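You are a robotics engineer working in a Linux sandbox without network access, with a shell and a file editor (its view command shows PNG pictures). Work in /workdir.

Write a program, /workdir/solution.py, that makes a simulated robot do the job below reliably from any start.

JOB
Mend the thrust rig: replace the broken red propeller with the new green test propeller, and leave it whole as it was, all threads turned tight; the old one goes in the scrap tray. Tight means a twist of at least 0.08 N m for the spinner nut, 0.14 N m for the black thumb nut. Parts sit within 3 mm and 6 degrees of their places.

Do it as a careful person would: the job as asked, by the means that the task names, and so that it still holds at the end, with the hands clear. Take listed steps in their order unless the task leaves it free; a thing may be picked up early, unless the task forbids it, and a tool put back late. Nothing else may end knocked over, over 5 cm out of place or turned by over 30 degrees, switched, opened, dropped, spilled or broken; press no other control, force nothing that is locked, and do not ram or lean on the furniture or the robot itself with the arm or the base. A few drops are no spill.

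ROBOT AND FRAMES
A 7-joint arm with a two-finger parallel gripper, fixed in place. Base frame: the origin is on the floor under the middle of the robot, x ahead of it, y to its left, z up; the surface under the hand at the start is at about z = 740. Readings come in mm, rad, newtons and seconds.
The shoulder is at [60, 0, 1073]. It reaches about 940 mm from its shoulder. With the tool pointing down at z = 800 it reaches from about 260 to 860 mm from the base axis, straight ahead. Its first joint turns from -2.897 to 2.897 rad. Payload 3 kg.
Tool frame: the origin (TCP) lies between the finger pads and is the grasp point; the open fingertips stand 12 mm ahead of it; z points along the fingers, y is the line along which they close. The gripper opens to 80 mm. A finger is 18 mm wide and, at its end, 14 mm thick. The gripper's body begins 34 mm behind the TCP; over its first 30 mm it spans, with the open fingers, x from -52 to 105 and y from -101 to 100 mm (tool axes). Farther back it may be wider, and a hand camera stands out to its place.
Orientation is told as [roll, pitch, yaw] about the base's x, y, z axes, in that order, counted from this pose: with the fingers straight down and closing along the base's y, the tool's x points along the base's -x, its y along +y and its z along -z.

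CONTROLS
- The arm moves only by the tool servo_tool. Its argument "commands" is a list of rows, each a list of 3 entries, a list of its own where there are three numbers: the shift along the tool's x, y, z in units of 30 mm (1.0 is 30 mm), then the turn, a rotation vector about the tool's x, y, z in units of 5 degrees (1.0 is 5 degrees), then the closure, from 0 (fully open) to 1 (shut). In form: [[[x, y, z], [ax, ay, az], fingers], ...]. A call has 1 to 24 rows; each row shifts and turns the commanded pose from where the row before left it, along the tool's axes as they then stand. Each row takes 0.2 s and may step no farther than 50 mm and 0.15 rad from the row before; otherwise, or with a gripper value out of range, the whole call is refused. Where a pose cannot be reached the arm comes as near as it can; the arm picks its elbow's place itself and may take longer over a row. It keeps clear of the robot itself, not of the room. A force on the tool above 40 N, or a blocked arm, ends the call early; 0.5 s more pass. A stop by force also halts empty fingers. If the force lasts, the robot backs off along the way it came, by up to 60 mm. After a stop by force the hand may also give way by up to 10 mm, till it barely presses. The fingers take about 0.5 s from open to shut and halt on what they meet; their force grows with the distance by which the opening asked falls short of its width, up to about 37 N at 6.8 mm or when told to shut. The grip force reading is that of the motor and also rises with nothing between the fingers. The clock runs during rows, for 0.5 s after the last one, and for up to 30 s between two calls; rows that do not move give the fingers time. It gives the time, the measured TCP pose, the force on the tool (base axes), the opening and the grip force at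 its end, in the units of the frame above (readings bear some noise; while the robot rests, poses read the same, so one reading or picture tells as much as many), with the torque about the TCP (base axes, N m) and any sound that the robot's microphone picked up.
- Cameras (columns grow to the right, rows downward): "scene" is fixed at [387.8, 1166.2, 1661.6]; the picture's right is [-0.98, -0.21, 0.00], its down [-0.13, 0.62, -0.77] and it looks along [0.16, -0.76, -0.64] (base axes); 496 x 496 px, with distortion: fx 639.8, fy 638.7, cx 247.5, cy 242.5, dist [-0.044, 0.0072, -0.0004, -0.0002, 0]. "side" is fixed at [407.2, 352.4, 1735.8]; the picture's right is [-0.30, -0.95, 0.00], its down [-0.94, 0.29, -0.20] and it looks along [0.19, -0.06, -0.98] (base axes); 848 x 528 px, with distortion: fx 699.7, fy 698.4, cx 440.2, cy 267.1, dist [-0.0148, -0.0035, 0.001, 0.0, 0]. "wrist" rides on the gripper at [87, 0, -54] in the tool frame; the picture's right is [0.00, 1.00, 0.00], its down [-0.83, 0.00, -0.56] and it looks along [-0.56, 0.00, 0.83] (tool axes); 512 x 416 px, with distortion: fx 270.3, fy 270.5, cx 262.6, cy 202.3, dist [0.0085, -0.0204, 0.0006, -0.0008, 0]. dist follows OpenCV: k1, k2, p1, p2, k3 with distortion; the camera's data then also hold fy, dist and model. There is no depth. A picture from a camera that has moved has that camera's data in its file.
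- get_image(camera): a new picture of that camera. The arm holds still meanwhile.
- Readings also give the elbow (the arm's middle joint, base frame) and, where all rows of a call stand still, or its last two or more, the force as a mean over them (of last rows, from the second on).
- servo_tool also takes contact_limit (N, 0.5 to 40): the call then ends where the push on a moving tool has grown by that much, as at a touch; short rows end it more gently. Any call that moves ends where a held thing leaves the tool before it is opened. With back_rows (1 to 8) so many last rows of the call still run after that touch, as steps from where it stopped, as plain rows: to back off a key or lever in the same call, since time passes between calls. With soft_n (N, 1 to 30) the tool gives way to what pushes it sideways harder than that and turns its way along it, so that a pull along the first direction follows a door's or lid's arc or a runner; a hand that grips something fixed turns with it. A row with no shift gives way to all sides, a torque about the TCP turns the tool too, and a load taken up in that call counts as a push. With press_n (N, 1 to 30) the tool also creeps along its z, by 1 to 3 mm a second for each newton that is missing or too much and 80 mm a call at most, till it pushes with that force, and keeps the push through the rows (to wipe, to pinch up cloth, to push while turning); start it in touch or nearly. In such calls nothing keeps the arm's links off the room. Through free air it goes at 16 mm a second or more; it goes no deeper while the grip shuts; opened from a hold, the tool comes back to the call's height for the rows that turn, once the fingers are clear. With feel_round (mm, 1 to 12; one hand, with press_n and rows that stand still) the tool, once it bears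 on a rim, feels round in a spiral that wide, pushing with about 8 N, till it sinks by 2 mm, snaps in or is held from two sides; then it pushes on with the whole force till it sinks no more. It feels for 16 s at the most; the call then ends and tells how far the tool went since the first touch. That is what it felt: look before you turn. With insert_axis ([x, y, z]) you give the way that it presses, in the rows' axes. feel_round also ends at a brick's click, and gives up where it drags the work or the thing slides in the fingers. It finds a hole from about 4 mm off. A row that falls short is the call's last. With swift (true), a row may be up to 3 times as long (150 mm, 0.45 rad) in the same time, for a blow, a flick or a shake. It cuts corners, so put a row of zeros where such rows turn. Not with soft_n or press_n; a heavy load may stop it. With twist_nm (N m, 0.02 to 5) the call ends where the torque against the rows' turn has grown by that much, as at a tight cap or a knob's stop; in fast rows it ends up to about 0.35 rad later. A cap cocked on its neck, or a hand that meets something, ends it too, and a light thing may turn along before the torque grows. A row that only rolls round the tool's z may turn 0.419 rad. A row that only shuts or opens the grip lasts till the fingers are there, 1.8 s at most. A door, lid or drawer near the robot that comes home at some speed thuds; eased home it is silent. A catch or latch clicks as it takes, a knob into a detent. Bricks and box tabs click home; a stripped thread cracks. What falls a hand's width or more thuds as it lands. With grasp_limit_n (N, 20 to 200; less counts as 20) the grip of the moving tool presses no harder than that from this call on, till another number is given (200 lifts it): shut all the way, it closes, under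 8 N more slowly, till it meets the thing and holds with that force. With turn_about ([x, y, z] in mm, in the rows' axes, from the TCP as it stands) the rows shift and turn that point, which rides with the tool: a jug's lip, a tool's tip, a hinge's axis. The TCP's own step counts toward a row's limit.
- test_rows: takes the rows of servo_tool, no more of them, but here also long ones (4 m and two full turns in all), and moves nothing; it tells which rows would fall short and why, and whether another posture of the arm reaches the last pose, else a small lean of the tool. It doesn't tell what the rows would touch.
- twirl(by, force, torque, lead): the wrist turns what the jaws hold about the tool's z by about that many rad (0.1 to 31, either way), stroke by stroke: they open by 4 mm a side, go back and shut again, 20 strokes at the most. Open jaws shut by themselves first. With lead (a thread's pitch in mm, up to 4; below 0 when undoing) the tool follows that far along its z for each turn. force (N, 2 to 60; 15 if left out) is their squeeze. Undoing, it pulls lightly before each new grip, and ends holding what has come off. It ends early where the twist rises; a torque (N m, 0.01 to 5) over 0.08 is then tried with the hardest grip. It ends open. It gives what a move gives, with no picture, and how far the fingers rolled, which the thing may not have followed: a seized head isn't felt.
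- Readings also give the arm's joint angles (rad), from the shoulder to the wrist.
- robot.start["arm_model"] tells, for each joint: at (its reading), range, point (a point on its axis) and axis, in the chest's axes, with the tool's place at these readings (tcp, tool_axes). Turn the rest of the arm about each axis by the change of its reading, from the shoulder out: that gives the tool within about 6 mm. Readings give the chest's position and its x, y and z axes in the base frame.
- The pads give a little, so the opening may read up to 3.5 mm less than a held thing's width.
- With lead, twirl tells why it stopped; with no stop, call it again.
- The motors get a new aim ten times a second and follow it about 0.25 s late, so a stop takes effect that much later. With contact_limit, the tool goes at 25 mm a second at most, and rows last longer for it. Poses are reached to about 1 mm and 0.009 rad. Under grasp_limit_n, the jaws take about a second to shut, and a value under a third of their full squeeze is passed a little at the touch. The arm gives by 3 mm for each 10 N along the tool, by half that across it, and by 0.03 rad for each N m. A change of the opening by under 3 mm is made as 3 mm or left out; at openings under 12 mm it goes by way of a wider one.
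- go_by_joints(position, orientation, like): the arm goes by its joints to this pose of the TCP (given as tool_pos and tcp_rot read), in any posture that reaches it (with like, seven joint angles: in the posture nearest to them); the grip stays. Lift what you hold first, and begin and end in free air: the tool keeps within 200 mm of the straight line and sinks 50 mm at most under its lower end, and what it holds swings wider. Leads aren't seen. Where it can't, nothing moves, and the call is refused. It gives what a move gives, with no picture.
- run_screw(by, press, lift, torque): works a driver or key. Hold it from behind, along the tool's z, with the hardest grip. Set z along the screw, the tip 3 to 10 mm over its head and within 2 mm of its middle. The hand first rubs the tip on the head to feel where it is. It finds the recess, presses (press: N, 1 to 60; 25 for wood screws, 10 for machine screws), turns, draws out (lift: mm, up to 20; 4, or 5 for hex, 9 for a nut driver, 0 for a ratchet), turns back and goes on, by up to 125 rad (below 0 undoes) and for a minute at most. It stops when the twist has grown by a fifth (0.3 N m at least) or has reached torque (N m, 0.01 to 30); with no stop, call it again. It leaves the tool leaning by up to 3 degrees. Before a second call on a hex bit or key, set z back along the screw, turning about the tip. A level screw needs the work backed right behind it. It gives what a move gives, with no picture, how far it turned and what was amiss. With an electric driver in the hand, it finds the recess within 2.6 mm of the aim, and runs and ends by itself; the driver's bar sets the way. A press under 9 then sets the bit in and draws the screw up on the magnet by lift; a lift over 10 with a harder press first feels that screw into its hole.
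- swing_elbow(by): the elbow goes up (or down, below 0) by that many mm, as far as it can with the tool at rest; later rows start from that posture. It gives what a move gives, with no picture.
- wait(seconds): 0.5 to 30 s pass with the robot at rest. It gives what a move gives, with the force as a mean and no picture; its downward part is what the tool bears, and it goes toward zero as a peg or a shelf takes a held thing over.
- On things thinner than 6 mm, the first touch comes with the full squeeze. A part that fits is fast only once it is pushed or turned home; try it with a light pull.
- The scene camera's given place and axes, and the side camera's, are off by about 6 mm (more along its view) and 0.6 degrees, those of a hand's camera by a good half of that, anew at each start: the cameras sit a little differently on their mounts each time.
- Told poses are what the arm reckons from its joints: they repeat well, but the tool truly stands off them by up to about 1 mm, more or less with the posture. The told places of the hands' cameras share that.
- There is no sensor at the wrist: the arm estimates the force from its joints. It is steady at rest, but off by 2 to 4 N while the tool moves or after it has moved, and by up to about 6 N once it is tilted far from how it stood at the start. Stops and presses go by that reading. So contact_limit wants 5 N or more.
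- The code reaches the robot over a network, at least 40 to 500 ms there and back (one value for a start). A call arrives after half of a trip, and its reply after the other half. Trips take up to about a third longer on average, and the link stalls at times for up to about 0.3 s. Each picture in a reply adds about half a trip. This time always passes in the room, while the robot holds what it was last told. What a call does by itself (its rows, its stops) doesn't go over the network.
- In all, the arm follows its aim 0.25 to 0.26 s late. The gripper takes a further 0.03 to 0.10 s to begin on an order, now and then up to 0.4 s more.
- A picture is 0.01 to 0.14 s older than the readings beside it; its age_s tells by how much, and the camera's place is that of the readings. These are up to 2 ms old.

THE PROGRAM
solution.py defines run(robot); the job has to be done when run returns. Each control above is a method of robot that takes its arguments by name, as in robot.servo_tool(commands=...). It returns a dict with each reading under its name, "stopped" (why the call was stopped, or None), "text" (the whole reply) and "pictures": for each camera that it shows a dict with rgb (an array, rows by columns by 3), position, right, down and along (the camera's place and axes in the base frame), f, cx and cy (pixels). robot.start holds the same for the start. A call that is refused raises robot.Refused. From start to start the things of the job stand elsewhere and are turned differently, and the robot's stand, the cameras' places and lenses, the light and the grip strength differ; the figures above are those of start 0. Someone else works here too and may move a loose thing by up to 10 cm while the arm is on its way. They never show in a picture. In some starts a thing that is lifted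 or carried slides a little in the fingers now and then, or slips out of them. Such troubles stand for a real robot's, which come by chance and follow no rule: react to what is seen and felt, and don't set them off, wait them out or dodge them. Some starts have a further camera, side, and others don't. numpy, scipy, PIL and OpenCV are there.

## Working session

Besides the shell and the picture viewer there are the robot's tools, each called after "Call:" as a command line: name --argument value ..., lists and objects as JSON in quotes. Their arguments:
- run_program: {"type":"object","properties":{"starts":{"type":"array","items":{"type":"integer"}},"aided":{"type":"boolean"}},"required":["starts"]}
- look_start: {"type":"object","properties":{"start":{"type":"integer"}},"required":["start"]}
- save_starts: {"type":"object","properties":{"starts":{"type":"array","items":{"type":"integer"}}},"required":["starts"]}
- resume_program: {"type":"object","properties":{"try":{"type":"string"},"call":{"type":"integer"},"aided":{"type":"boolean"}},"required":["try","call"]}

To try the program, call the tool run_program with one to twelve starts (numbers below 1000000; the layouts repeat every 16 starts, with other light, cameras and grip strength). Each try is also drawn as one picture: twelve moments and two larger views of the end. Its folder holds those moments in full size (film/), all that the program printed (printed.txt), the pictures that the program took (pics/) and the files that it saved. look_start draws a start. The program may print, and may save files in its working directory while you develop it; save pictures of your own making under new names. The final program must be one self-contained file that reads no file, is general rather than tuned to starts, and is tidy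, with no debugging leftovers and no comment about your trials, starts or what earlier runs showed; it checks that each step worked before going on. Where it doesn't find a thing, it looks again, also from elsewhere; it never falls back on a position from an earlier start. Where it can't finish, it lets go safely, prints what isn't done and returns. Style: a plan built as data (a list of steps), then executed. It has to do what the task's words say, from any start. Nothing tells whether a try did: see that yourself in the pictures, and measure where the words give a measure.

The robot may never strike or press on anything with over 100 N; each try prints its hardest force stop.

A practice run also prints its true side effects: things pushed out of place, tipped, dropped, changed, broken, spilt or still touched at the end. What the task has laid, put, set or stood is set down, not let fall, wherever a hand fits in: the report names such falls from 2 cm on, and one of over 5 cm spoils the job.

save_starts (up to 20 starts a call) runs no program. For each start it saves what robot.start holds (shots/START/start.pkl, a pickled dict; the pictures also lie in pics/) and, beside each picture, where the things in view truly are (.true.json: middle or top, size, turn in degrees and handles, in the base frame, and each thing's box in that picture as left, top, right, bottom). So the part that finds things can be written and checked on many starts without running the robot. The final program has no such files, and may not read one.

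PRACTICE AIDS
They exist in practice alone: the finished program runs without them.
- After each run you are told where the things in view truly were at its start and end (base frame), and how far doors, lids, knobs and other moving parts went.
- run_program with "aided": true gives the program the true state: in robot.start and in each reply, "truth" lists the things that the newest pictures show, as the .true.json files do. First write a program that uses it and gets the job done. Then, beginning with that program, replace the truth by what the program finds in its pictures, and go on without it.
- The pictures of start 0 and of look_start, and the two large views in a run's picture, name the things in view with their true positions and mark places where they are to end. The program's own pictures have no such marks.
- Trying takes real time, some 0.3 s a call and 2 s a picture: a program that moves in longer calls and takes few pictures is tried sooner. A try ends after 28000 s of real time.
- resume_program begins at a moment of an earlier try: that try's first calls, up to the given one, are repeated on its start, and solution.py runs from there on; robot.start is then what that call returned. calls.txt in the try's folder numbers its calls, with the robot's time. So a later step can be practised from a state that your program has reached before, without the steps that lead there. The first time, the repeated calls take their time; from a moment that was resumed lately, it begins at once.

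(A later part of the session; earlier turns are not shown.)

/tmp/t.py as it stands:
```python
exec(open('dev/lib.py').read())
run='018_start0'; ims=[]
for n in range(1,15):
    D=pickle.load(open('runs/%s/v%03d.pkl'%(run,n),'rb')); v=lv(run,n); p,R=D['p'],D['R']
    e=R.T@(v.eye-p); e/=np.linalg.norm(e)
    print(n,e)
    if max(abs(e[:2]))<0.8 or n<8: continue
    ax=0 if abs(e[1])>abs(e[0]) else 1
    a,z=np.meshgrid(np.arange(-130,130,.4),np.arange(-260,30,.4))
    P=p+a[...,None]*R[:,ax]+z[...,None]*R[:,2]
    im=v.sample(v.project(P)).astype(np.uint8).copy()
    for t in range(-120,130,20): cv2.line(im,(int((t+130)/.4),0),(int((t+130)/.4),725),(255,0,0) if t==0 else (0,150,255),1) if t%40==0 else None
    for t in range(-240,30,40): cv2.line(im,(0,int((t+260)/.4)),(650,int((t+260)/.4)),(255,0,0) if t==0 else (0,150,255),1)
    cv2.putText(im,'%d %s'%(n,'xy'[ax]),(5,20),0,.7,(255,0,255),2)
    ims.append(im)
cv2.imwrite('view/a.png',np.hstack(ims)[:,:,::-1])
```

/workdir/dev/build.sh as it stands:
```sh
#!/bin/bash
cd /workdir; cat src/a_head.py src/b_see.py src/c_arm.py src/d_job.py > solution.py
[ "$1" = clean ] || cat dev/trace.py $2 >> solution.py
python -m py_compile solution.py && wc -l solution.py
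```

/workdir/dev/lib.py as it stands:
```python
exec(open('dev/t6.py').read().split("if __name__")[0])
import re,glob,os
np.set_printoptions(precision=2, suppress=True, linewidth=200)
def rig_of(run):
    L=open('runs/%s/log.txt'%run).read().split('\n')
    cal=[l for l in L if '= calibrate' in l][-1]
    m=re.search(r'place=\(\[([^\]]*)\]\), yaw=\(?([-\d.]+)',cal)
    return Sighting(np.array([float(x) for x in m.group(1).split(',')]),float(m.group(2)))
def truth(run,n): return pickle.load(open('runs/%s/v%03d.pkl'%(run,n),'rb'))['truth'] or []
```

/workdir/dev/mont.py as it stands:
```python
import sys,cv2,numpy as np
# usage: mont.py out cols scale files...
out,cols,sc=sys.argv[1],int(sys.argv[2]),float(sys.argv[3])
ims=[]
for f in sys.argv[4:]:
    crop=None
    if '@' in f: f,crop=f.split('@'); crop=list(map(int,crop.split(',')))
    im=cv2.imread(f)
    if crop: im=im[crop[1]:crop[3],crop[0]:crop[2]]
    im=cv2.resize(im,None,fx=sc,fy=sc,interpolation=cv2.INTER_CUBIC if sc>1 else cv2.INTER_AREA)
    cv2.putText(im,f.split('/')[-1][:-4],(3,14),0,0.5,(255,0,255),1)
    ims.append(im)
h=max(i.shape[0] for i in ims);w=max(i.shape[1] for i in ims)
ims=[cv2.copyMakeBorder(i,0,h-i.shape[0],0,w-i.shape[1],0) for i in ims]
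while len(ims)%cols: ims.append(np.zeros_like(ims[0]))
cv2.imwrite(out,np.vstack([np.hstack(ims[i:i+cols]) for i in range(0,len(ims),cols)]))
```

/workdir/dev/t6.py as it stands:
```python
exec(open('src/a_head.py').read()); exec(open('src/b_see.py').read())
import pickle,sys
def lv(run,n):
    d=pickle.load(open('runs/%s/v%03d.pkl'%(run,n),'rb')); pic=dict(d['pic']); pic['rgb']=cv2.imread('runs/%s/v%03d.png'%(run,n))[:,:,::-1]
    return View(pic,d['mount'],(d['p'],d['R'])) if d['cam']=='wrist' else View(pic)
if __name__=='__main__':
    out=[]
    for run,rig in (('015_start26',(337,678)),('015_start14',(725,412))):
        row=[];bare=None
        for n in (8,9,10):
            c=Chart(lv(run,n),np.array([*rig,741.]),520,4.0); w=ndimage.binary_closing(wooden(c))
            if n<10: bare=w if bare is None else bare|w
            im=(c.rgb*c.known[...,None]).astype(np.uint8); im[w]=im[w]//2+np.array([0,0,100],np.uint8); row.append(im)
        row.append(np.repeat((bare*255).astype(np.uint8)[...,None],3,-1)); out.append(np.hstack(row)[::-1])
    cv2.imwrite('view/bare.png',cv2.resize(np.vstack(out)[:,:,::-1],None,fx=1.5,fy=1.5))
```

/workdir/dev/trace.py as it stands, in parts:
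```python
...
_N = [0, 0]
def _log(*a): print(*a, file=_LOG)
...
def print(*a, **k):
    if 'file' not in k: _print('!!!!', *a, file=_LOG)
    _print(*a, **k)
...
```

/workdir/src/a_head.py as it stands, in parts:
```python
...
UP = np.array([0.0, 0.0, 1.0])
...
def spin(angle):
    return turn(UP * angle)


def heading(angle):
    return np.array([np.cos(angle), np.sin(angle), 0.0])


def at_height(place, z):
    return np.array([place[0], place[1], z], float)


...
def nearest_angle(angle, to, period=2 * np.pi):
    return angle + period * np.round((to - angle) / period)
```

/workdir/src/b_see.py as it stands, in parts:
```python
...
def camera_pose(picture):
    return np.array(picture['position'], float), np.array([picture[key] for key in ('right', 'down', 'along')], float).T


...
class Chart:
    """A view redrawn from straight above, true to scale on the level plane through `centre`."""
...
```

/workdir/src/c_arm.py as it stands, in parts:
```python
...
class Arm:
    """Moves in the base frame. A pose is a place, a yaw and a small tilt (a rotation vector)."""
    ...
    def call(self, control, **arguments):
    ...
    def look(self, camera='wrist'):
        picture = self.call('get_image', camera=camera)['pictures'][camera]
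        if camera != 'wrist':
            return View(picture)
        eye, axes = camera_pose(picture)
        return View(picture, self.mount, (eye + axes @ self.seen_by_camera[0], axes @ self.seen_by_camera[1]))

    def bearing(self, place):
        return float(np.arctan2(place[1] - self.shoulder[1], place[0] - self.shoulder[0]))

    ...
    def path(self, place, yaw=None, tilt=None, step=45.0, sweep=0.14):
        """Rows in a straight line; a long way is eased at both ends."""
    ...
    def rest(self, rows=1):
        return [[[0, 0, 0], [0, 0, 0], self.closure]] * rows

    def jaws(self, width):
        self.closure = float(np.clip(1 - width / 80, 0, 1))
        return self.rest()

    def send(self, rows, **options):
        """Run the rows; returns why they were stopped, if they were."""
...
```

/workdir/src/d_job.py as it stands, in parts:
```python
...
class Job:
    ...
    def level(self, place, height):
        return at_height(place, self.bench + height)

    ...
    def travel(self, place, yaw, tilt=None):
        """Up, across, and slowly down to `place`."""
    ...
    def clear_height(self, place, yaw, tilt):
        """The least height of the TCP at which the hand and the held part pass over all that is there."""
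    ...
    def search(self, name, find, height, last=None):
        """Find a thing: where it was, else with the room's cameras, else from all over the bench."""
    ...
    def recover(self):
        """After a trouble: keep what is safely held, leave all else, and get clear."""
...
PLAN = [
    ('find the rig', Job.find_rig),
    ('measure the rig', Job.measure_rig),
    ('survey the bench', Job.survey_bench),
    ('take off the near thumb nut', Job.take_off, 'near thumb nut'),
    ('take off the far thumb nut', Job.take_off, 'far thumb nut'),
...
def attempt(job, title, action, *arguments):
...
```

View /workdir/view/a.png

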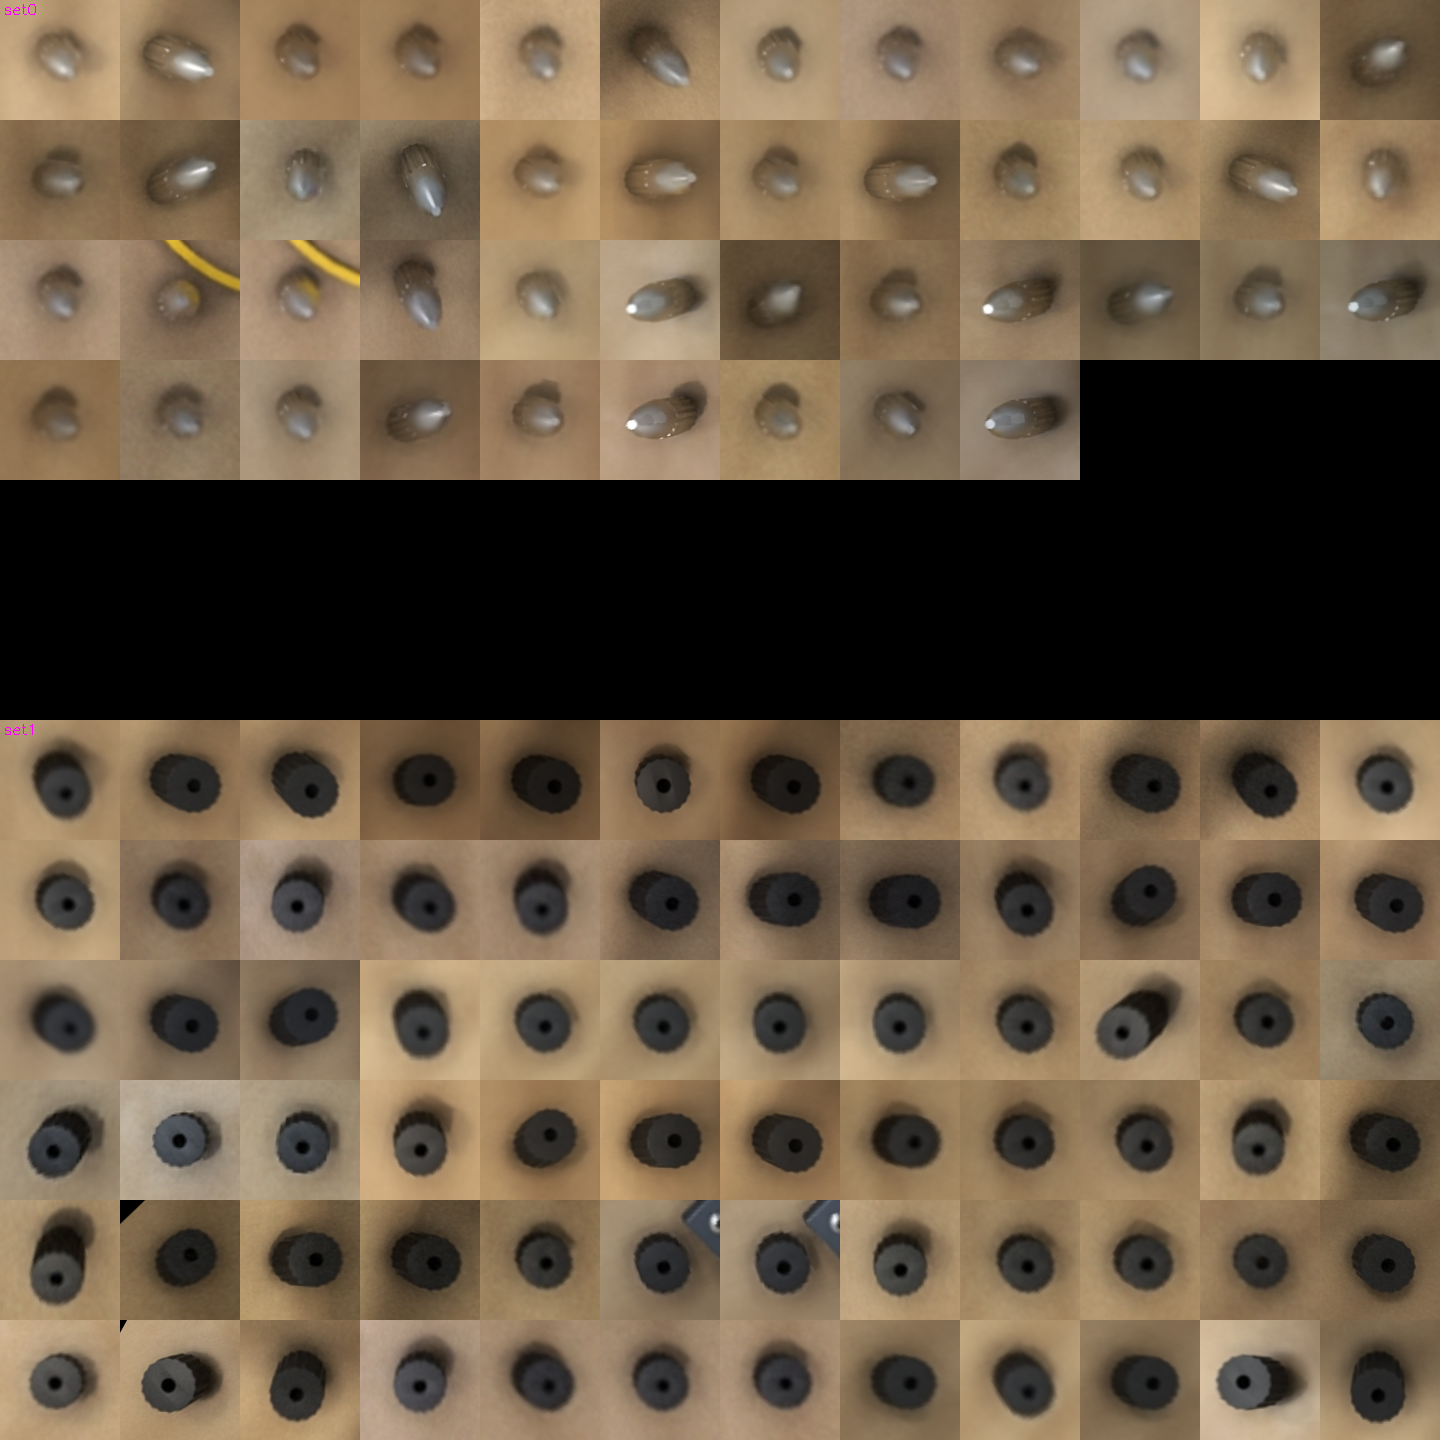

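```bash
cd /workdir && sed -n 15,22p runs/018_start0/log.txt | cut -c1-250; cat > dev/x3.py <<'E'

# experiment: hand shape
def run(robot):
    arm=Arm(robot); sc=robot.start['pictures']['scene']; eye,axes=camera_pose(sc)
    arm.run(arm.jaws(30))
    p=np.array([420,720,1130.]); b=arm.bearing(p)
    d=(eye-p); el=np.arctan2(d[2],np.hypot(*d[:2])); d[2]=0; d/=np.linalg.norm(d); a=np.arctan2(d[1],d[0])
    for k in range(4):
        arm.run(arm.path(p,a+(k-1)*np.pi/2,np.cross(d,UP)*el)+arm.rest()); arm.look('scene')
E
dev/build.sh dev dev/x3.py
```

```text
  15   26.9 <module><_run_code<_run_module_as_main  [ 443.8  653.4 1127. ] y4.08 [ 0.2 -0. ] F [-0.8 -1.1 -0.2] Tz 0.08 op 29.6 g 0.1 
  16   26.9 v007 look<<module><_run_code scene 
  17   29.5 <module><_run_code<_run_module_as_main  [ 441.8  650.1 1125.6] y3.87 [-1.4 -0.4] F [-0.6  0.3  0.5] Tz 0.05 op 29.6 g 0.1 out of reach, approached as far as the arm can: row 9 (row 9: the arm is stretched; short by 2.0 mm and 0.07 r
  18   34.9 <module><_run_code<_run_module_as_main  [ 441.2  650.2 1126. ] y1.29 [ -1.2 -18.8] F [-0.2 -0.3  0.3] Tz 0.02 op 29.6 g 0.1 
  19   37.7 <module><_run_code<_run_module_as_main  [ 441.7  650.2 1125.7] y0.92 [ -0.9 -21.8] F [-0.6  0.3 -0.2] Tz 0.02 op 29.6 g 0.0 
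  20   37.7 v008 look<<module><_run_code scene 
  21   40.6 <module><_run_code<_run_module_as_main  [ 441.   649.9 1125.6] y1.70 [ -1.  -21.7] F [-0.5  0.4  0.2] Tz 0.14 op 29.6 g 0.1 
  22   40.6 v009 look<<module><_run_code scene 
1467 solution.py
```

Call:
run_program --starts '[0]' --aided true

```text
start 0: the program ran to its end; ended at 19 s after 9 calls; force stops 0; side effects: none; picture: runs/019_start0/film.png
truly, at the start (base frame, mm): green test propeller middle [540.0, 96.0, 762.0], turned -78.0 degrees; propeller guard middle [625.0, 412.0, 850.0], turned -90.0 degrees; spinner nut middle [625.0, 412.0, 826.0], turned -90.0 degrees; black thumb nut middle [625.0, 330.0, 850.0], turned -90.0 degrees; black thumb nut middle [625.0, 494.0, 850.0], turned -90.0 degrees; broken red propeller middle [634.0, 418.0, 811.0], turned -145.0 degrees; scrap tray top [686.0, 221.0, 744.0], turned 92.0 degrees; propeller peg middle [540.0, 96.0, 753.0], turned -78.0 degrees
truly, at the end (base frame, mm): green test propeller middle [540.0, 96.0, 762.0], turned -78.0 degrees; propeller guard middle [625.0, 412.0, 850.0], turned -90.0 degrees; spinner nut middle [625.0, 412.0, 826.0], turned -90.0 degrees; black thumb nut middle [625.0, 330.0, 850.0], turned -90.0 degrees; black thumb nut middle [625.0, 494.0, 850.0], turned -90.0 degrees; broken red propeller middle [634.0, 418.0, 811.0], turned -145.0 degrees; scrap tray top [686.0, 221.0, 744.0], turned 92.0 degrees; timer battery middle [550.0, 640.0, 751.0], turned -82.0 degrees
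```

```bash
cd /workdir && sed -i "s/018_start0/019_start0/; s/range(1,15)/range(1,5)/; s/ or n<8//" /tmp/t.py && python /tmp/t.py && cp view/a.png view/hand.png
```

```text
1 [0. 1. 0.]
2 [-1.  0.  0.]
3 [-0. -1.  0.]
4 [1. 0. 0.]
```

View /workdir/view/hand.png

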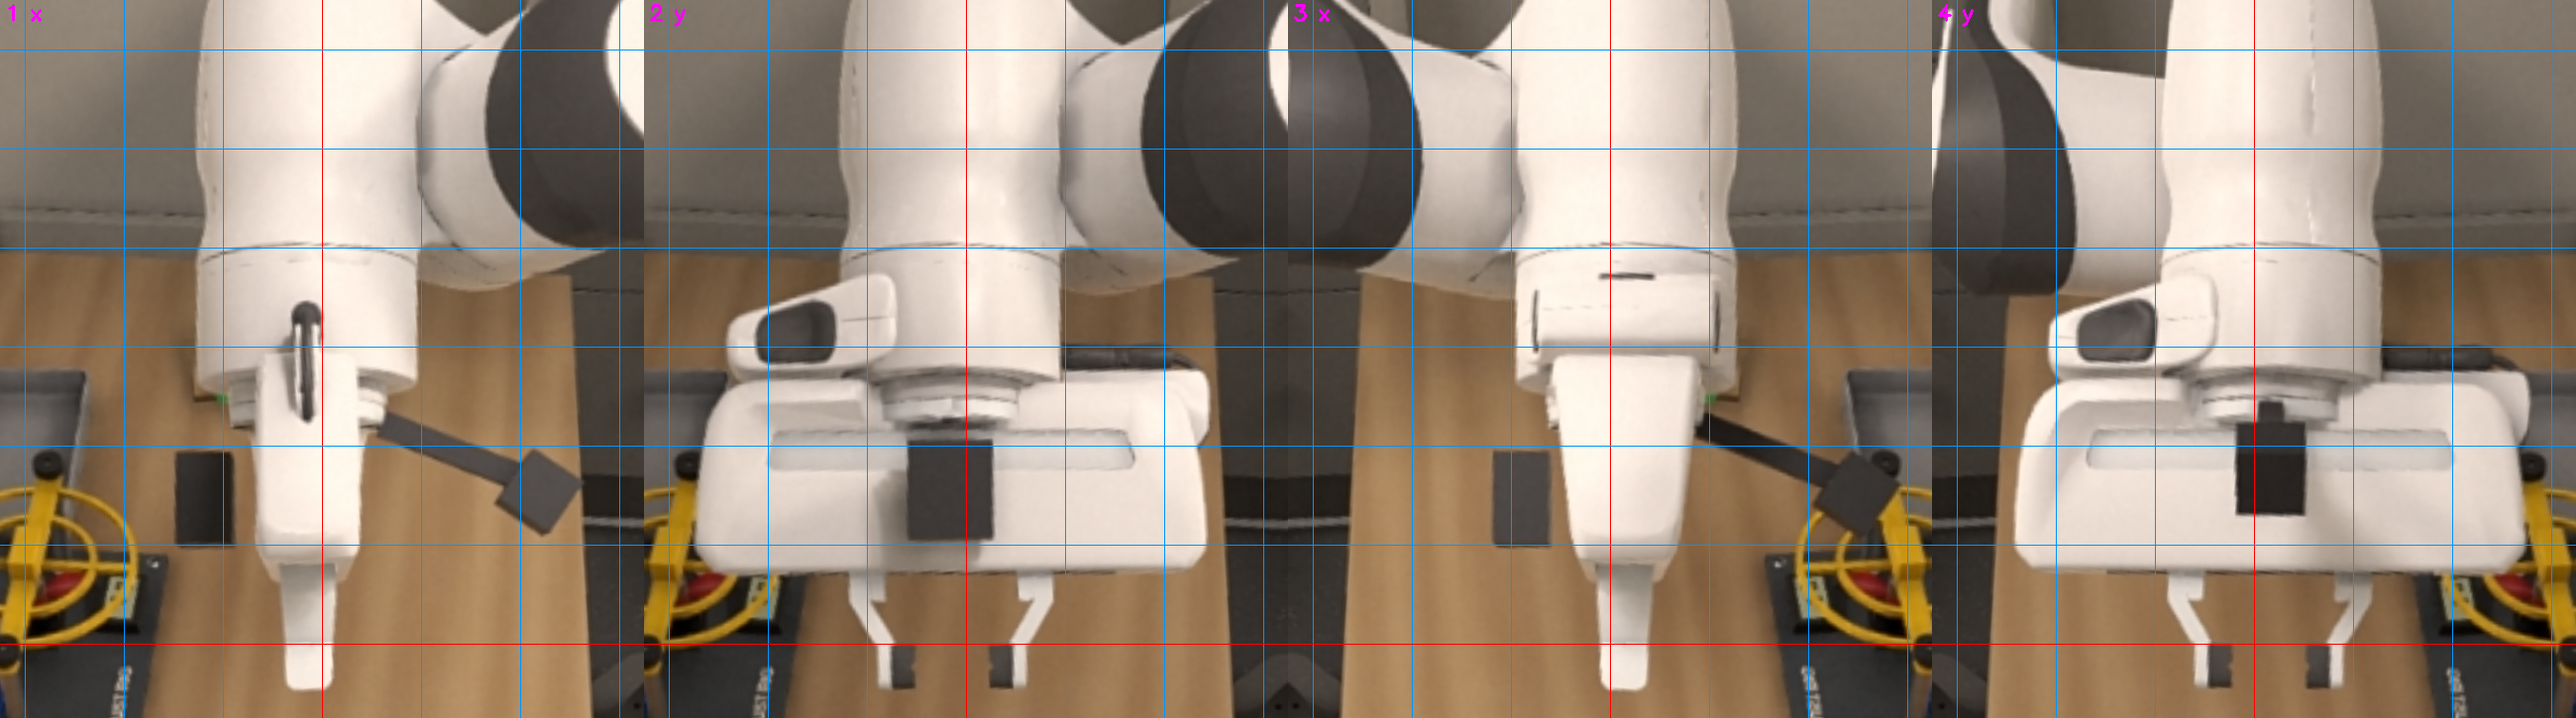

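```bash
cd /workdir
cat > /tmp/t.py <<'E'
exec(open('dev/lib.py').read())
run='017_start22'; rig=rig_of(run); ims=[]
print(rig)
for n,z in ((43,6),(41,6),(46,6)):
    v=lv(run,n); c=at_height(rig.place,740+z); ch=Chart(v,c,130,0.4,True)
    im=np.clip(ch.rgb*1.5,0,255).astype(np.uint8).copy()
    for t in range(-120,130,20):
        k=int((t+130)/.4); col=(255,0,0) if t==0 else (0,150,255)
        im[k,::4]=col; im[::4,k]=col
    ims.append(im)
cv2.imwrite('view/a.png',np.hstack(ims)[:,:,::-1])
for n in (41,43,46): print(lv(run,n).eye-at_height(rig.place,740))
E
python /tmp/t.py
```

```text
Sighting(place=array([726.04, 411.93, 840.8 ]), yaw=1.5696878224799902, score=1.0, length=0.0, width=0.0)
[ -24.88 -134.38  193.98]
[ -87.2  -110.05  244.17]
[-61.29 -79.78 244.88]
```

View /workdir/view/a.png

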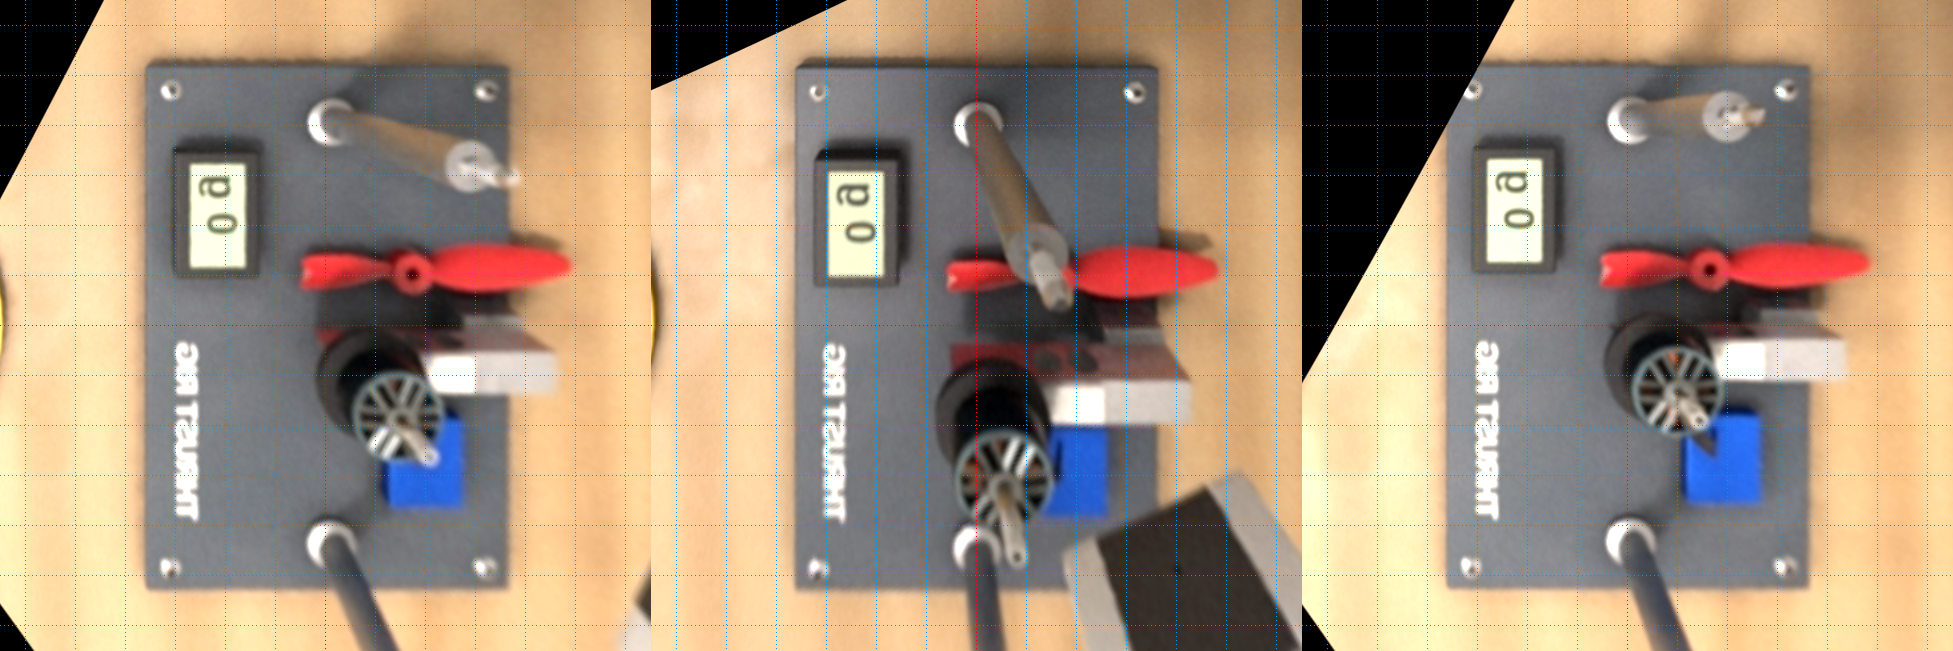

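```bash
cd /workdir
cat > dev/x4.py <<'E'

# experiment: deliberate drops over the rig
def run(robot):
    job=Job(robot); arm=job.arm
    for step in PLAN[:3]: attempt(job,*step)
    rng=np.random.default_rng(int(abs(robot.start['pictures']['scene']['f']*1000))%100000)
    rig=job.rig; away=nearest_angle(rig.yaw+np.pi/2,arm.bearing(rig.place),np.pi)
    def overview():
        arm.run(arm.jaws(80)); job.travel(job.level(rig.place-heading(away)*90,175),away); arm.look()
    def report(part):
        key=part.name.split()[-2] if ' ' in part.name else 'guard'
        for t in arm.now.get('truth') or []:
            if key in t['name'] and 'centre' in t:
                _log('DROP',part.name,(spin(-away)@(np.array(t['centre'])-job.level(rig.place,0))).round(),'tilt',t.get('tilt'),'yaw',t['yaw']-round(np.degrees(away)),'v',_N[1])
    def drop(part,inward,far):
        way=-heading(away)
        if part.along: way=(way+heading(rig.yaw)*np.sign(part.along))/2**.5
        d=rng.uniform(12,far); p=part.home+way*d
        h=job.clear_height(part.home,arm.yaw,arm.tilt)
        yaw=arm.yaw
        if inward:
            yaw=job.blade_yaw if part.colour else nearest_angle(rig.yaw,arm.bearing(rig.place)+.8,np.pi)
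            job.travel(job.level(p+way*30,h+30),yaw); way=-way
        arm.run(arm.path(job.level(arm.aim,h),step=20))
        rows=arm.path(job.level(p-way*10,h),step=14); arm.closure=1-(part.wide+3)/80
        rows+=arm.path(job.level(p+way*(min(d,25) if inward else 25),h),step=14)
        _log('DROPAT',part.name,round(d),'h',round(h))
        arm.send(rows); job.held=None; part.place=job.level(p,0); arm.call('wait',seconds=2)
        overview(); report(part); arm.look('scene'); report(part)
    P=job.parts
    for name,far in (('near thumb nut',60),('far thumb nut',60),('guard',0),('spinner nut',100),('red propeller',110),('green propeller',110),('guard',130)):
        part=P[name]
        try:
            if not far: attempt(job,name,Job.take_off,name); continue
            inward=not part.on_rig
            overview(); attempt(job,name,Job.hold,part); drop(part,inward,far)
        except (Trouble,GiveUp) as e: _log('!!!! exp',e); job.recover()
E
dev/build.sh dev dev/x4.py
```

```text
1495 solution.py
```

Call:
run_program --starts '[0,1,3,5,6,9,12,13,14,26]' --aided true

```text
start 0: the program ran to its end; ended at 514 s after 306 calls; force stops 0; side effects: ts broken was dropped, not set down; picture: runs/020_start0/film.png
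truly, at the start (base frame, mm): green test propeller middle [540.0, 96.0, 762.0], turned -78.0 degrees; propeller guard middle [625.0, 412.0, 850.0], turned -90.0 degrees; spinner nut middle [625.0, 412.0, 826.0], turned -90.0 degrees; black thumb nut middle [625.0, 330.0, 850.0], turned -90.0 degrees; black thumb nut middle [625.0, 494.0, 850.0], turned -90.0 degrees; broken red propeller middle [634.0, 418.0, 811.0], turned -145.0 degrees; scrap tray top [686.0, 221.0, 744.0], turned 92.0 degrees; propeller peg middle [540.0, 96.0, 753.0], turned -78.0 degrees
truly, at the end (base frame, mm): green test propeller middle [543.0, 378.0, 748.0], turned -132.0 degrees; propeller guard middle [537.0, 423.0, 764.0], turned -97.0 degrees; spinner nut middle [567.0, 433.0, 758.0], turned 170.0 degrees; black thumb nut middle [454.0, -31.0, 746.0], turned 167.0 degrees; black thumb nut middle [580.0, 554.0, 746.0], turned 9.0 degrees; broken red propeller middle [413.0, 402.0, 744.0], turned -154.0 degrees; scrap tray top [686.0, 221.0, 744.0], turned 92.0 degrees; timer battery middle [550.0, 640.0, 751.0], turned -82.0 degrees; scrap tray middle [686.0, 221.0, 755.0], turned 92.0 degrees; timer cover middle [698.0, 643.0, 758.0], turned -1.0 degrees; propeller peg middle [540.0, 96.0, 753.0], turned -78.0 degrees; thrust rig leaflet middle [899.0, 291.0, 873.0], turned -97.0 degrees

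start 1: the program ran to its end; ended at 593 s after 299 calls; force stops 0; side effects: ts nut0 on the floor; ts broken was dropped, not set down; picture: runs/020_start1/film.png
truly, at the start (base frame, mm): green test propeller middle [681.0, 66.0, 762.0], turned -111.0 degrees; propeller guard middle [675.0, 412.0, 850.0], turned -90.0 degrees; spinner nut middle [675.0, 412.0, 826.0], turned -90.0 degrees; black thumb nut middle [675.0, 330.0, 850.0], turned -90.0 degrees; black thumb nut middle [675.0, 494.0, 850.0], turned -90.0 degrees; broken red propeller middle [684.0, 418.0, 811.0], turned -145.0 degrees; scrap tray top [579.0, 241.0, 744.0], turned -177.0 degrees
truly, at the end (base frame, mm): green test propeller middle [589.0, 416.0, 745.0], turned -78.0 degrees; propeller guard middle [596.0, 413.0, 782.0], turned -93.0 degrees; spinner nut middle [526.0, 516.0, 748.0], turned -120.0 degrees; black thumb nut middle [1019.0, -110.0, 10.0], turned 61.0 degrees; black thumb nut middle [668.0, 603.0, 750.0], turned 22.0 degrees; broken red propeller middle [611.0, 370.0, 788.0], turned -112.0 degrees; scrap tray top [579.0, 241.0, 744.0], turned -177.0 degrees; scrap tray middle [579.0, 241.0, 755.0], turned -177.0 degrees; timer battery middle [600.0, 640.0, 751.0], turned -82.0 degrees; timer cover middle [748.0, 643.0, 758.0], turned 0.0 degrees; thrust rig leaflet middle [913.0, 319.0, 873.0], turned -79.0 degrees; propeller peg middle [681.0, 66.0, 753.0], turned -111.0 degrees

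start 3: the program ran to its end; ended at 525 s after 302 calls; force stops 0; side effects: ts broken was dropped, not set down; picture: runs/020_start3/film.png
truly, at the start (base frame, mm): green test propeller middle [508.0, 259.0, 762.0], turned -116.0 degrees; propeller guard middle [675.0, 462.0, 850.0], turned -90.0 degrees; spinner nut middle [675.0, 462.0, 826.0], turned -90.0 degrees; black thumb nut middle [675.0, 380.0, 850.0], turned -90.0 degrees; black thumb nut middle [675.0, 544.0, 850.0], turned -90.0 degrees; broken red propeller middle [684.0, 468.0, 811.0], turned -145.0 degrees; scrap tray top [740.0, 140.0, 744.0], turned -90.0 degrees; propeller peg middle [508.0, 259.0, 753.0], turned -116.0 degrees
truly, at the end (base frame, mm): green test propeller middle [631.0, 462.0, 752.0], turned -150.0 degrees; propeller guard middle [590.0, 472.0, 775.0], turned -94.0 degrees; spinner nut middle [520.0, 438.0, 748.0], turned -46.0 degrees; black thumb nut middle [355.0, 140.0, 750.0], turned -9.0 degrees; black thumb nut middle [673.0, 586.0, 746.0], turned 18.0 degrees; broken red propeller middle [556.0, 577.0, 744.0], turned 177.0 degrees; scrap tray top [740.0, 140.0, 744.0], turned -90.0 degrees; propeller peg middle [508.0, 259.0, 753.0], turned -116.0 degrees; timer battery middle [600.0, 690.0, 751.0], turned -82.0 degrees; timer cover middle [748.0, 694.0, 758.0], turned -1.0 degrees; thrust rig leaflet middle [963.0, 384.0, 873.0], turned -85.0 degrees; scrap tray middle [740.0, 140.0, 755.0], turned -90.0 degrees

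start 5: the program ran to its end; ended at 605 s after 309 calls; force stops 0; side effects: ts broken was dropped, not set down; picture: runs/020_start5/film.png
truly, at the start (base frame, mm): green test propeller middle [651.0, 120.0, 762.0], turned -92.0 degrees; propeller guard middle [725.0, 412.0, 850.0], turned -90.0 degrees; spinner nut middle [725.0, 412.0, 826.0], turned -90.0 degrees; black thumb nut middle [725.0, 330.0, 850.0], turned -90.0 degrees; black thumb nut middle [725.0, 494.0, 850.0], turned -90.0 degrees; broken red propeller middle [734.0, 418.0, 811.0], turned -145.0 degrees; scrap tray top [790.0, 90.0, 744.0], turned -90.0 degrees; propeller peg middle [651.0, 120.0, 753.0], turned -92.0 degrees
truly, at the end (base frame, mm): green test propeller middle [606.0, 463.0, 744.0], turned -121.0 degrees; propeller guard middle [668.0, 408.0, 783.0], turned -107.0 degrees; spinner nut middle [562.0, 398.0, 747.0], turned 50.0 degrees; black thumb nut middle [715.0, 109.0, 746.0], turned 8.0 degrees; black thumb nut middle [650.0, 526.0, 750.0], turned -30.0 degrees; broken red propeller middle [634.0, 420.0, 744.0], turned -79.0 degrees; scrap tray top [790.0, 90.0, 744.0], turned -90.0 degrees; timer battery middle [650.0, 640.0, 751.0], turned -82.0 degrees; timer cover middle [798.0, 644.0, 758.0], turned -2.0 degrees; propeller peg middle [651.0, 120.0, 753.0], turned -92.0 degrees; scrap tray middle [790.0, 90.0, 755.0], turned -90.0 degrees; thrust rig leaflet middle [993.0, 225.0, 873.0], turned -81.0 degrees

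start 6: the program ran to its end; ended at 544 s after 309 calls; force stops 0; side effects: ts broken was dropped, not set down; picture: runs/020_start6/film.png
truly, at the start (base frame, mm): green test propeller middle [661.0, 73.0, 762.0], turned -91.0 degrees; propeller guard middle [725.0, 412.0, 850.0], turned -90.0 degrees; spinner nut middle [725.0, 412.0, 826.0], turned -90.0 degrees; black thumb nut middle [725.0, 330.0, 850.0], turned -90.0 degrees; black thumb nut middle [725.0, 494.0, 850.0], turned -90.0 degrees; broken red propeller middle [734.0, 418.0, 811.0], turned -145.0 degrees; scrap tray top [790.0, 90.0, 744.0], turned -90.0 degrees
truly, at the end (base frame, mm): green test propeller middle [634.0, 439.0, 747.0], turned -43.0 degrees; propeller guard middle [598.0, 419.0, 759.0], turned -84.0 degrees; spinner nut middle [637.0, 460.0, 748.0], turned -154.0 degrees; black thumb nut middle [693.0, 4.0, 746.0], turned -179.0 degrees; black thumb nut middle [686.0, 597.0, 746.0], turned -89.0 degrees; broken red propeller middle [616.0, 395.0, 744.0], turned -75.0 degrees; scrap tray top [790.0, 90.0, 744.0], turned -90.0 degrees; timer battery middle [650.0, 640.0, 751.0], turned -82.0 degrees; timer cover middle [798.0, 642.0, 758.0], turned 0.0 degrees; propeller peg middle [661.0, 73.0, 753.0], turned -91.0 degrees; scrap tray middle [790.0, 90.0, 755.0], turned -90.0 degrees; thrust rig leaflet middle [1030.0, 344.0, 873.0], turned -89.0 degrees

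start 9: the program ran to its end; ended at 531 s after 300 calls; force stops 0; side effects: ts broken was dropped, not set down; picture: runs/020_start9/film.png
truly, at the start (base frame, mm): green test propeller middle [499.0, 103.0, 762.0], turned -96.0 degrees; propeller guard middle [625.0, 362.0, 850.0], turned -90.0 degrees; spinner nut middle [625.0, 362.0, 826.0], turned -90.0 degrees; black thumb nut middle [625.0, 280.0, 850.0], turned -90.0 degrees; black thumb nut middle [625.0, 444.0, 850.0], turned -90.0 degrees; broken red propeller middle [634.0, 368.0, 811.0], turned -145.0 degrees; scrap tray top [690.0, 40.0, 744.0], turned -90.0 degrees; propeller peg middle [499.0, 103.0, 753.0], turned -96.0 degrees
truly, at the end (base frame, mm): green test propeller middle [543.0, 355.0, 752.0], turned -135.0 degrees; propeller guard middle [507.0, 362.0, 766.0], turned -90.0 degrees; spinner nut middle [574.0, 362.0, 758.0], turned 175.0 degrees; black thumb nut middle [584.0, 39.0, 746.0], turned 116.0 degrees; black thumb nut middle [542.0, 525.0, 746.0], turned -157.0 degrees; broken red propeller middle [515.0, 378.0, 745.0], turned -60.0 degrees; scrap tray top [690.0, 40.0, 744.0], turned -90.0 degrees; timer battery middle [550.0, 593.0, 751.0], turned -85.0 degrees; propeller peg middle [499.0, 103.0, 753.0], turned -96.0 degrees; timer cover middle [698.0, 592.0, 758.0], turned 0.0 degrees; thrust rig leaflet middle [907.0, 288.0, 873.0], turned -95.0 degrees; scrap tray middle [690.0, 40.0, 755.0], turned -90.0 degrees

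start 12: the program ran to its end; ended at 568 s after 304 calls; force stops 0; side effects: ts broken was dropped, not set down; picture: runs/020_start12/film.png
truly, at the start (base frame, mm): green test propeller middle [573.0, 35.0, 762.0], turned -60.0 degrees; propeller guard middle [675.0, 362.0, 850.0], turned -90.0 degrees; spinner nut middle [675.0, 362.0, 826.0], turned -90.0 degrees; black thumb nut middle [675.0, 280.0, 850.0], turned -90.0 degrees; black thumb nut middle [675.0, 444.0, 850.0], turned -90.0 degrees; broken red propeller middle [684.0, 368.0, 811.0], turned -145.0 degrees; scrap tray top [740.0, 40.0, 744.0], turned -90.0 degrees
truly, at the end (base frame, mm): green test propeller middle [565.0, 438.0, 765.0], turned -173.0 degrees; propeller guard middle [598.0, 364.0, 783.0], turned -88.0 degrees; spinner nut middle [643.0, 354.0, 755.0], turned -27.0 degrees; black thumb nut middle [678.0, 236.0, 746.0], turned -14.0 degrees; black thumb nut middle [614.0, 474.0, 749.0], turned 9.0 degrees; broken red propeller middle [473.0, 358.0, 744.0], turned -114.0 degrees; scrap tray top [740.0, 40.0, 744.0], turned -90.0 degrees; timer battery middle [600.0, 590.0, 751.0], turned -82.0 degrees; timer cover middle [748.0, 593.0, 758.0], turned -1.0 degrees; thrust rig leaflet middle [920.0, 238.0, 873.0], turned -90.0 degrees; propeller peg middle [573.0, 35.0, 753.0], turned -60.0 degrees; scrap tray middle [740.0, 40.0, 755.0], turned -90.0 degrees

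start 13: the program ran to its end; ended at 515 s after 301 calls; force stops 0; side effects: none; picture: runs/020_start13/film.png
truly, at the start (base frame, mm): green test propeller middle [513.0, 225.0, 762.0], turned -74.0 degrees; propeller guard middle [675.0, 412.0, 850.0], turned -90.0 degrees; spinner nut middle [675.0, 412.0, 826.0], turned -90.0 degrees; black thumb nut middle [675.0, 330.0, 850.0], turned -90.0 degrees; black thumb nut middle [675.0, 494.0, 850.0], turned -90.0 degrees; broken red propeller middle [684.0, 418.0, 811.0], turned -145.0 degrees; scrap tray top [740.0, 90.0, 744.0], turned -90.0 degrees
truly, at the end (base frame, mm): green test propeller middle [615.0, 462.0, 753.0], turned 179.0 degrees; propeller guard middle [591.0, 401.0, 775.0], turned -82.0 degrees; spinner nut middle [659.0, 431.0, 756.0], turned 131.0 degrees; black thumb nut middle [618.0, 189.0, 746.0], turned 68.0 degrees; black thumb nut middle [632.0, 556.0, 746.0], turned 152.0 degrees; broken red propeller middle [627.0, 480.0, 753.0], turned 164.0 degrees; scrap tray top [740.0, 90.0, 744.0], turned -90.0 degrees; propeller peg middle [513.0, 225.0, 753.0], turned -74.0 degrees; timer battery middle [600.0, 640.0, 751.0], turned -82.0 degrees; timer cover middle [748.0, 642.0, 758.0], turned 0.0 degrees; scrap tray middle [740.0, 90.0, 755.0], turned -90.0 degrees; thrust rig leaflet middle [976.0, 268.0, 873.0], turned -90.0 degrees

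start 14: the program ran to its end; ended at 589 s after 301 calls; force stops 0; side effects: ts broken was dropped, not set down; picture: runs/020_start14/film.png
truly, at the start (base frame, mm): green test propeller middle [627.0, 192.0, 762.0], turned -84.0 degrees; propeller guard middle [725.0, 412.0, 850.0], turned -90.0 degrees; spinner nut middle [725.0, 412.0, 826.0], turned -90.0 degrees; black thumb nut middle [725.0, 330.0, 850.0], turned -90.0 degrees; black thumb nut middle [725.0, 494.0, 850.0], turned -90.0 degrees; broken red propeller middle [734.0, 418.0, 811.0], turned -145.0 degrees; scrap tray top [782.0, 176.0, 744.0], turned 98.0 degrees; propeller peg middle [627.0, 192.0, 753.0], turned -84.0 degrees
truly, at the end (base frame, mm): green test propeller middle [644.0, 458.0, 750.0], turned -164.0 degrees; propeller guard middle [632.0, 423.0, 764.0], turned -88.0 degrees; spinner nut middle [542.0, 391.0, 748.0], turned -178.0 degrees; black thumb nut middle [666.0, 137.0, 746.0], turned -43.0 degrees; black thumb nut middle [703.0, 500.0, 754.0], turned 91.0 degrees; broken red propeller middle [698.0, 451.0, 753.0], turned -143.0 degrees; scrap tray top [782.0, 176.0, 744.0], turned 98.0 degrees; propeller peg middle [627.0, 192.0, 753.0], turned -84.0 degrees; timer battery middle [650.0, 640.0, 751.0], turned -82.0 degrees; timer cover middle [798.0, 642.0, 758.0], turned 0.0 degrees; scrap tray middle [782.0, 176.0, 755.0], turned 98.0 degrees; thrust rig leaflet middle [995.0, 322.0, 873.0], turned -93.0 degrees

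start 26: the program ran to its end; ended at 532 s after 304 calls; force stops 0; side effects: ts broken was dropped, not set down; picture: runs/020_start26/film.png
truly, at the start (base frame, mm): green test propeller middle [334.0, 398.0, 762.0], turned -70.0 degrees; propeller guard middle [292.0, 663.0, 850.0], turned -45.0 degrees; spinner nut middle [292.0, 663.0, 826.0], turned -45.0 degrees; black thumb nut middle [350.0, 605.0, 850.0], turned -45.0 degrees; black thumb nut middle [234.0, 721.0, 850.0], turned -45.0 degrees; broken red propeller middle [294.0, 674.0, 811.0], turned -100.0 degrees; scrap tray top [566.0, 481.0, 744.0], turned -45.0 degrees; propeller peg middle [334.0, 398.0, 753.0], turned -70.0 degrees; scrap tray middle [566.0, 481.0, 755.0], turned -45.0 degrees
truly, at the end (base frame, mm): green test propeller middle [227.0, 617.0, 748.0], turned -43.0 degrees; propeller guard middle [259.0, 615.0, 783.0], turned -51.0 degrees; spinner nut middle [236.0, 582.0, 750.0], turned -25.0 degrees; black thumb nut middle [482.0, 532.0, 746.0], turned 43.0 degrees; black thumb nut middle [133.0, 772.0, 746.0], turned -152.0 degrees; broken red propeller middle [151.0, 551.0, 744.0], turned -121.0 degrees; scrap tray top [566.0, 481.0, 744.0], turned -45.0 degrees; timer battery middle [78.0, 771.0, 751.0], turned -37.0 degrees; propeller peg middle [334.0, 398.0, 753.0], turned -70.0 degrees; timer cover middle [181.0, 877.0, 758.0], turned 45.0 degrees; scrap tray middle [566.0, 481.0, 755.0], turned -45.0 degrees; thrust rig leaflet middle [580.0, 779.0, 873.0], turned -44.0 degrees
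```

```bash
cd /workdir && cat > /tmp/t.py <<'E'
import glob,re
R={}
for f in sorted(glob.glob('runs/020_*/log.txt')):
    cur=None; seen=set()
    for l in open(f):
        if l.startswith('DROPAT'): cur=l.split(None,1)[1].strip(); got=False
        elif l.startswith('DROP '):
            m=re.search(r'\[([^\]]*)\] tilt (\S+) yaw (\S+) v (\d+)',l); p=tuple(int(float(x)) for x in m.group(1).split())
            if p in seen or p[2]>100 and 'thumb' in l and abs(abs(p[1])-82)<2 and p[2]==110: continue
            if any(max(abs(a-b) for a,b in zip(p,q))<3 for q in seen): continue
            seen.add(p); name=re.sub(r' \d+ h.*','',cur)
            R.setdefault(name,[]).append('s%s d%s %s t%s v%s'%(f.split('start')[1].split('/')[0],cur.split()[-3],p,m.group(2),m.group(4)))
        elif l.startswith('!!!!'): print(f,l[:150].strip())
for k,v in R.items(): print(k,'\n   '+'\n   '.join(' | '.join(v[i:i+4]) for i in range(0,len(v),4)))
E
python /tmp/t.py; grep -h DROPAT runs/020_start0/log.txt
```

```text
near thumb nut 
   s0 d14 (-169, -444, 5) t0 v18 | s0 d14 (0, 82, 109) t0 v18 | s1 d14 (345, -521, -731) t90 v18 | s1 d14 (-1, 82, 109) t0 v18
   s12 d14 (3, -126, 5) t0 v18 | s12 d14 (-1, 82, 109) t0 v18 | s13 d46 (-56, -223, 5) t180 v19 | s13 d46 (0, 82, 109) t0 v19
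   s14 d15 (-59, -275, 5) t0 v18 | s14 d15 (0, 82, 109) t0 v18 | s26 d14 (42, -225, 5) t180 v18 | s26 d14 (0, 84, 109) t0 v18
   s3 d22 (-319, -322, 9) t90 v18 | s3 d22 (0, 82, 109) t0 v18 | s5 d37 (-11, -303, 5) t0 v18 | s5 d37 (0, 82, 109) t0 v18
   s6 d44 (-32, -408, 5) t0 v18 | s6 d44 (0, 82, 109) t0 v18 | s9 d15 (-42, -323, 5) t0 v18 | s9 d15 (0, 82, 109) t0 v18
far thumb nut 
   s0 d44 (-45, 142, 5) t0 v24 | s1 d44 (-8, 191, 9) t90 v24 | s12 d44 (-62, 112, 8) t41 v24 | s13 d26 (-44, 144, 5) t0 v25
   s14 d29 (-22, 88, 13) t0 v24 | s26 d44 (-36, 191, 5) t180 v24 | s3 d30 (-2, 124, 5) t180 v24 | s5 d43 (-75, 115, 9) t156 v24
   s6 d37 (-39, 185, 5) t0 v24 | s9 d22 (-83, 163, 5) t180 v24
spinner nut 
   s0 d57 (-52, 0, 17) t0 v35 | s1 d57 (-150, 103, 7) t90 v35 | s12 d57 (-68, -3, 17) t0 v35 | s13 d12 (-16, 19, 15) t90 v36
   s14 d83 (-184, -20, 7) t88 v35 | s26 d57 (-86, -8, 9) t0 v35 | s3 d75 (-71, 2, 17) t0 v35 | s5 d82 (-151, -19, 7) t90 v35
   s6 d29 (-81, 39, 8) t136 v35 | s9 d33 (-53, 0, 17) t0 v35
red propeller 
   s0 d110 (-109, 20, 5) t14 v41 | s1 d110 (-124, 25, 4) t180 v41 | s12 d110 (-117, 17, 4) t0 v41 | s13 d33 (-45, 56, 12) t180 v42
   s14 d14 (-27, 29, 14) t90 v41 | s26 d110 (-115, 23, 3) t0 v41 | s3 d27 (-82, 35, 9) t13 v41 | s5 d100 (-87, 8, 7) t26 v41
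   s6 d80 (-115, -15, 3) t0 v41 | s9 d108 (-111, 16, 3) t0 v41
green propeller 
   s0 d64 (-82, -28, 10) t22 v50 | s1 d64 (-98, 12, 10) t175 v50 | s12 d64 (-107, 58, 8) t21 v50 | s13 d24 (-58, 30, 11) t0 v51
   s14 d29 (-80, 52, 9) t162 v50 | s26 d64 (-78, 9, 7) t43 v50 | s3 d33 (-44, 0, 11) t0 v50 | s5 d94 (-111, 41, 4) t180 v50
   s6 d96 (-88, 23, 7) t163 v50 | s9 d85 (-91, -2, 11) t5 v50
guard 
   s0 d37 (-88, 10, 23) t11 v58 | s1 d37 (-79, 1, 41) t28 v58 | s12 d37 (-77, 2, 42) t29 v58 | s13 d25 (-84, -11, 34) t21 v59
   s14 d71 (-93, 11, 23) t11 v58 | s26 d37 (-57, -9, 42) t29 v58 | s3 d57 (-85, 10, 34) t21 v58 | s5 d20 (-57, -3, 42) t29 v58
   s6 d124 (-127, 7, 18) t7 v58 | s9 d114 (-118, 0, 25) t12 v58
DROPAT near thumb nut 14 h 141
DROPAT far thumb nut 44 h 141
DROPAT spinner nut 57 h 125
DROPAT red propeller 110 h 140
DROPAT green propeller 64 h 140
DROPAT guard 37 h 150
```

```bash
cd /workdir && python dev/mont.py view/a.png 4 1.0 runs/020_start13/v019.png runs/020_start3/v024.png runs/020_start14/v024.png runs/020_start12/v024.png runs/020_start0/v035.png runs/020_start13/v036.png runs/020_start1/v035.png runs/020_start14/v041.png runs/020_start5/v050.png runs/020_start13/v051.png runs/020_start1/v058.png runs/020_start6/v058.png
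```

```text
(no output)
```

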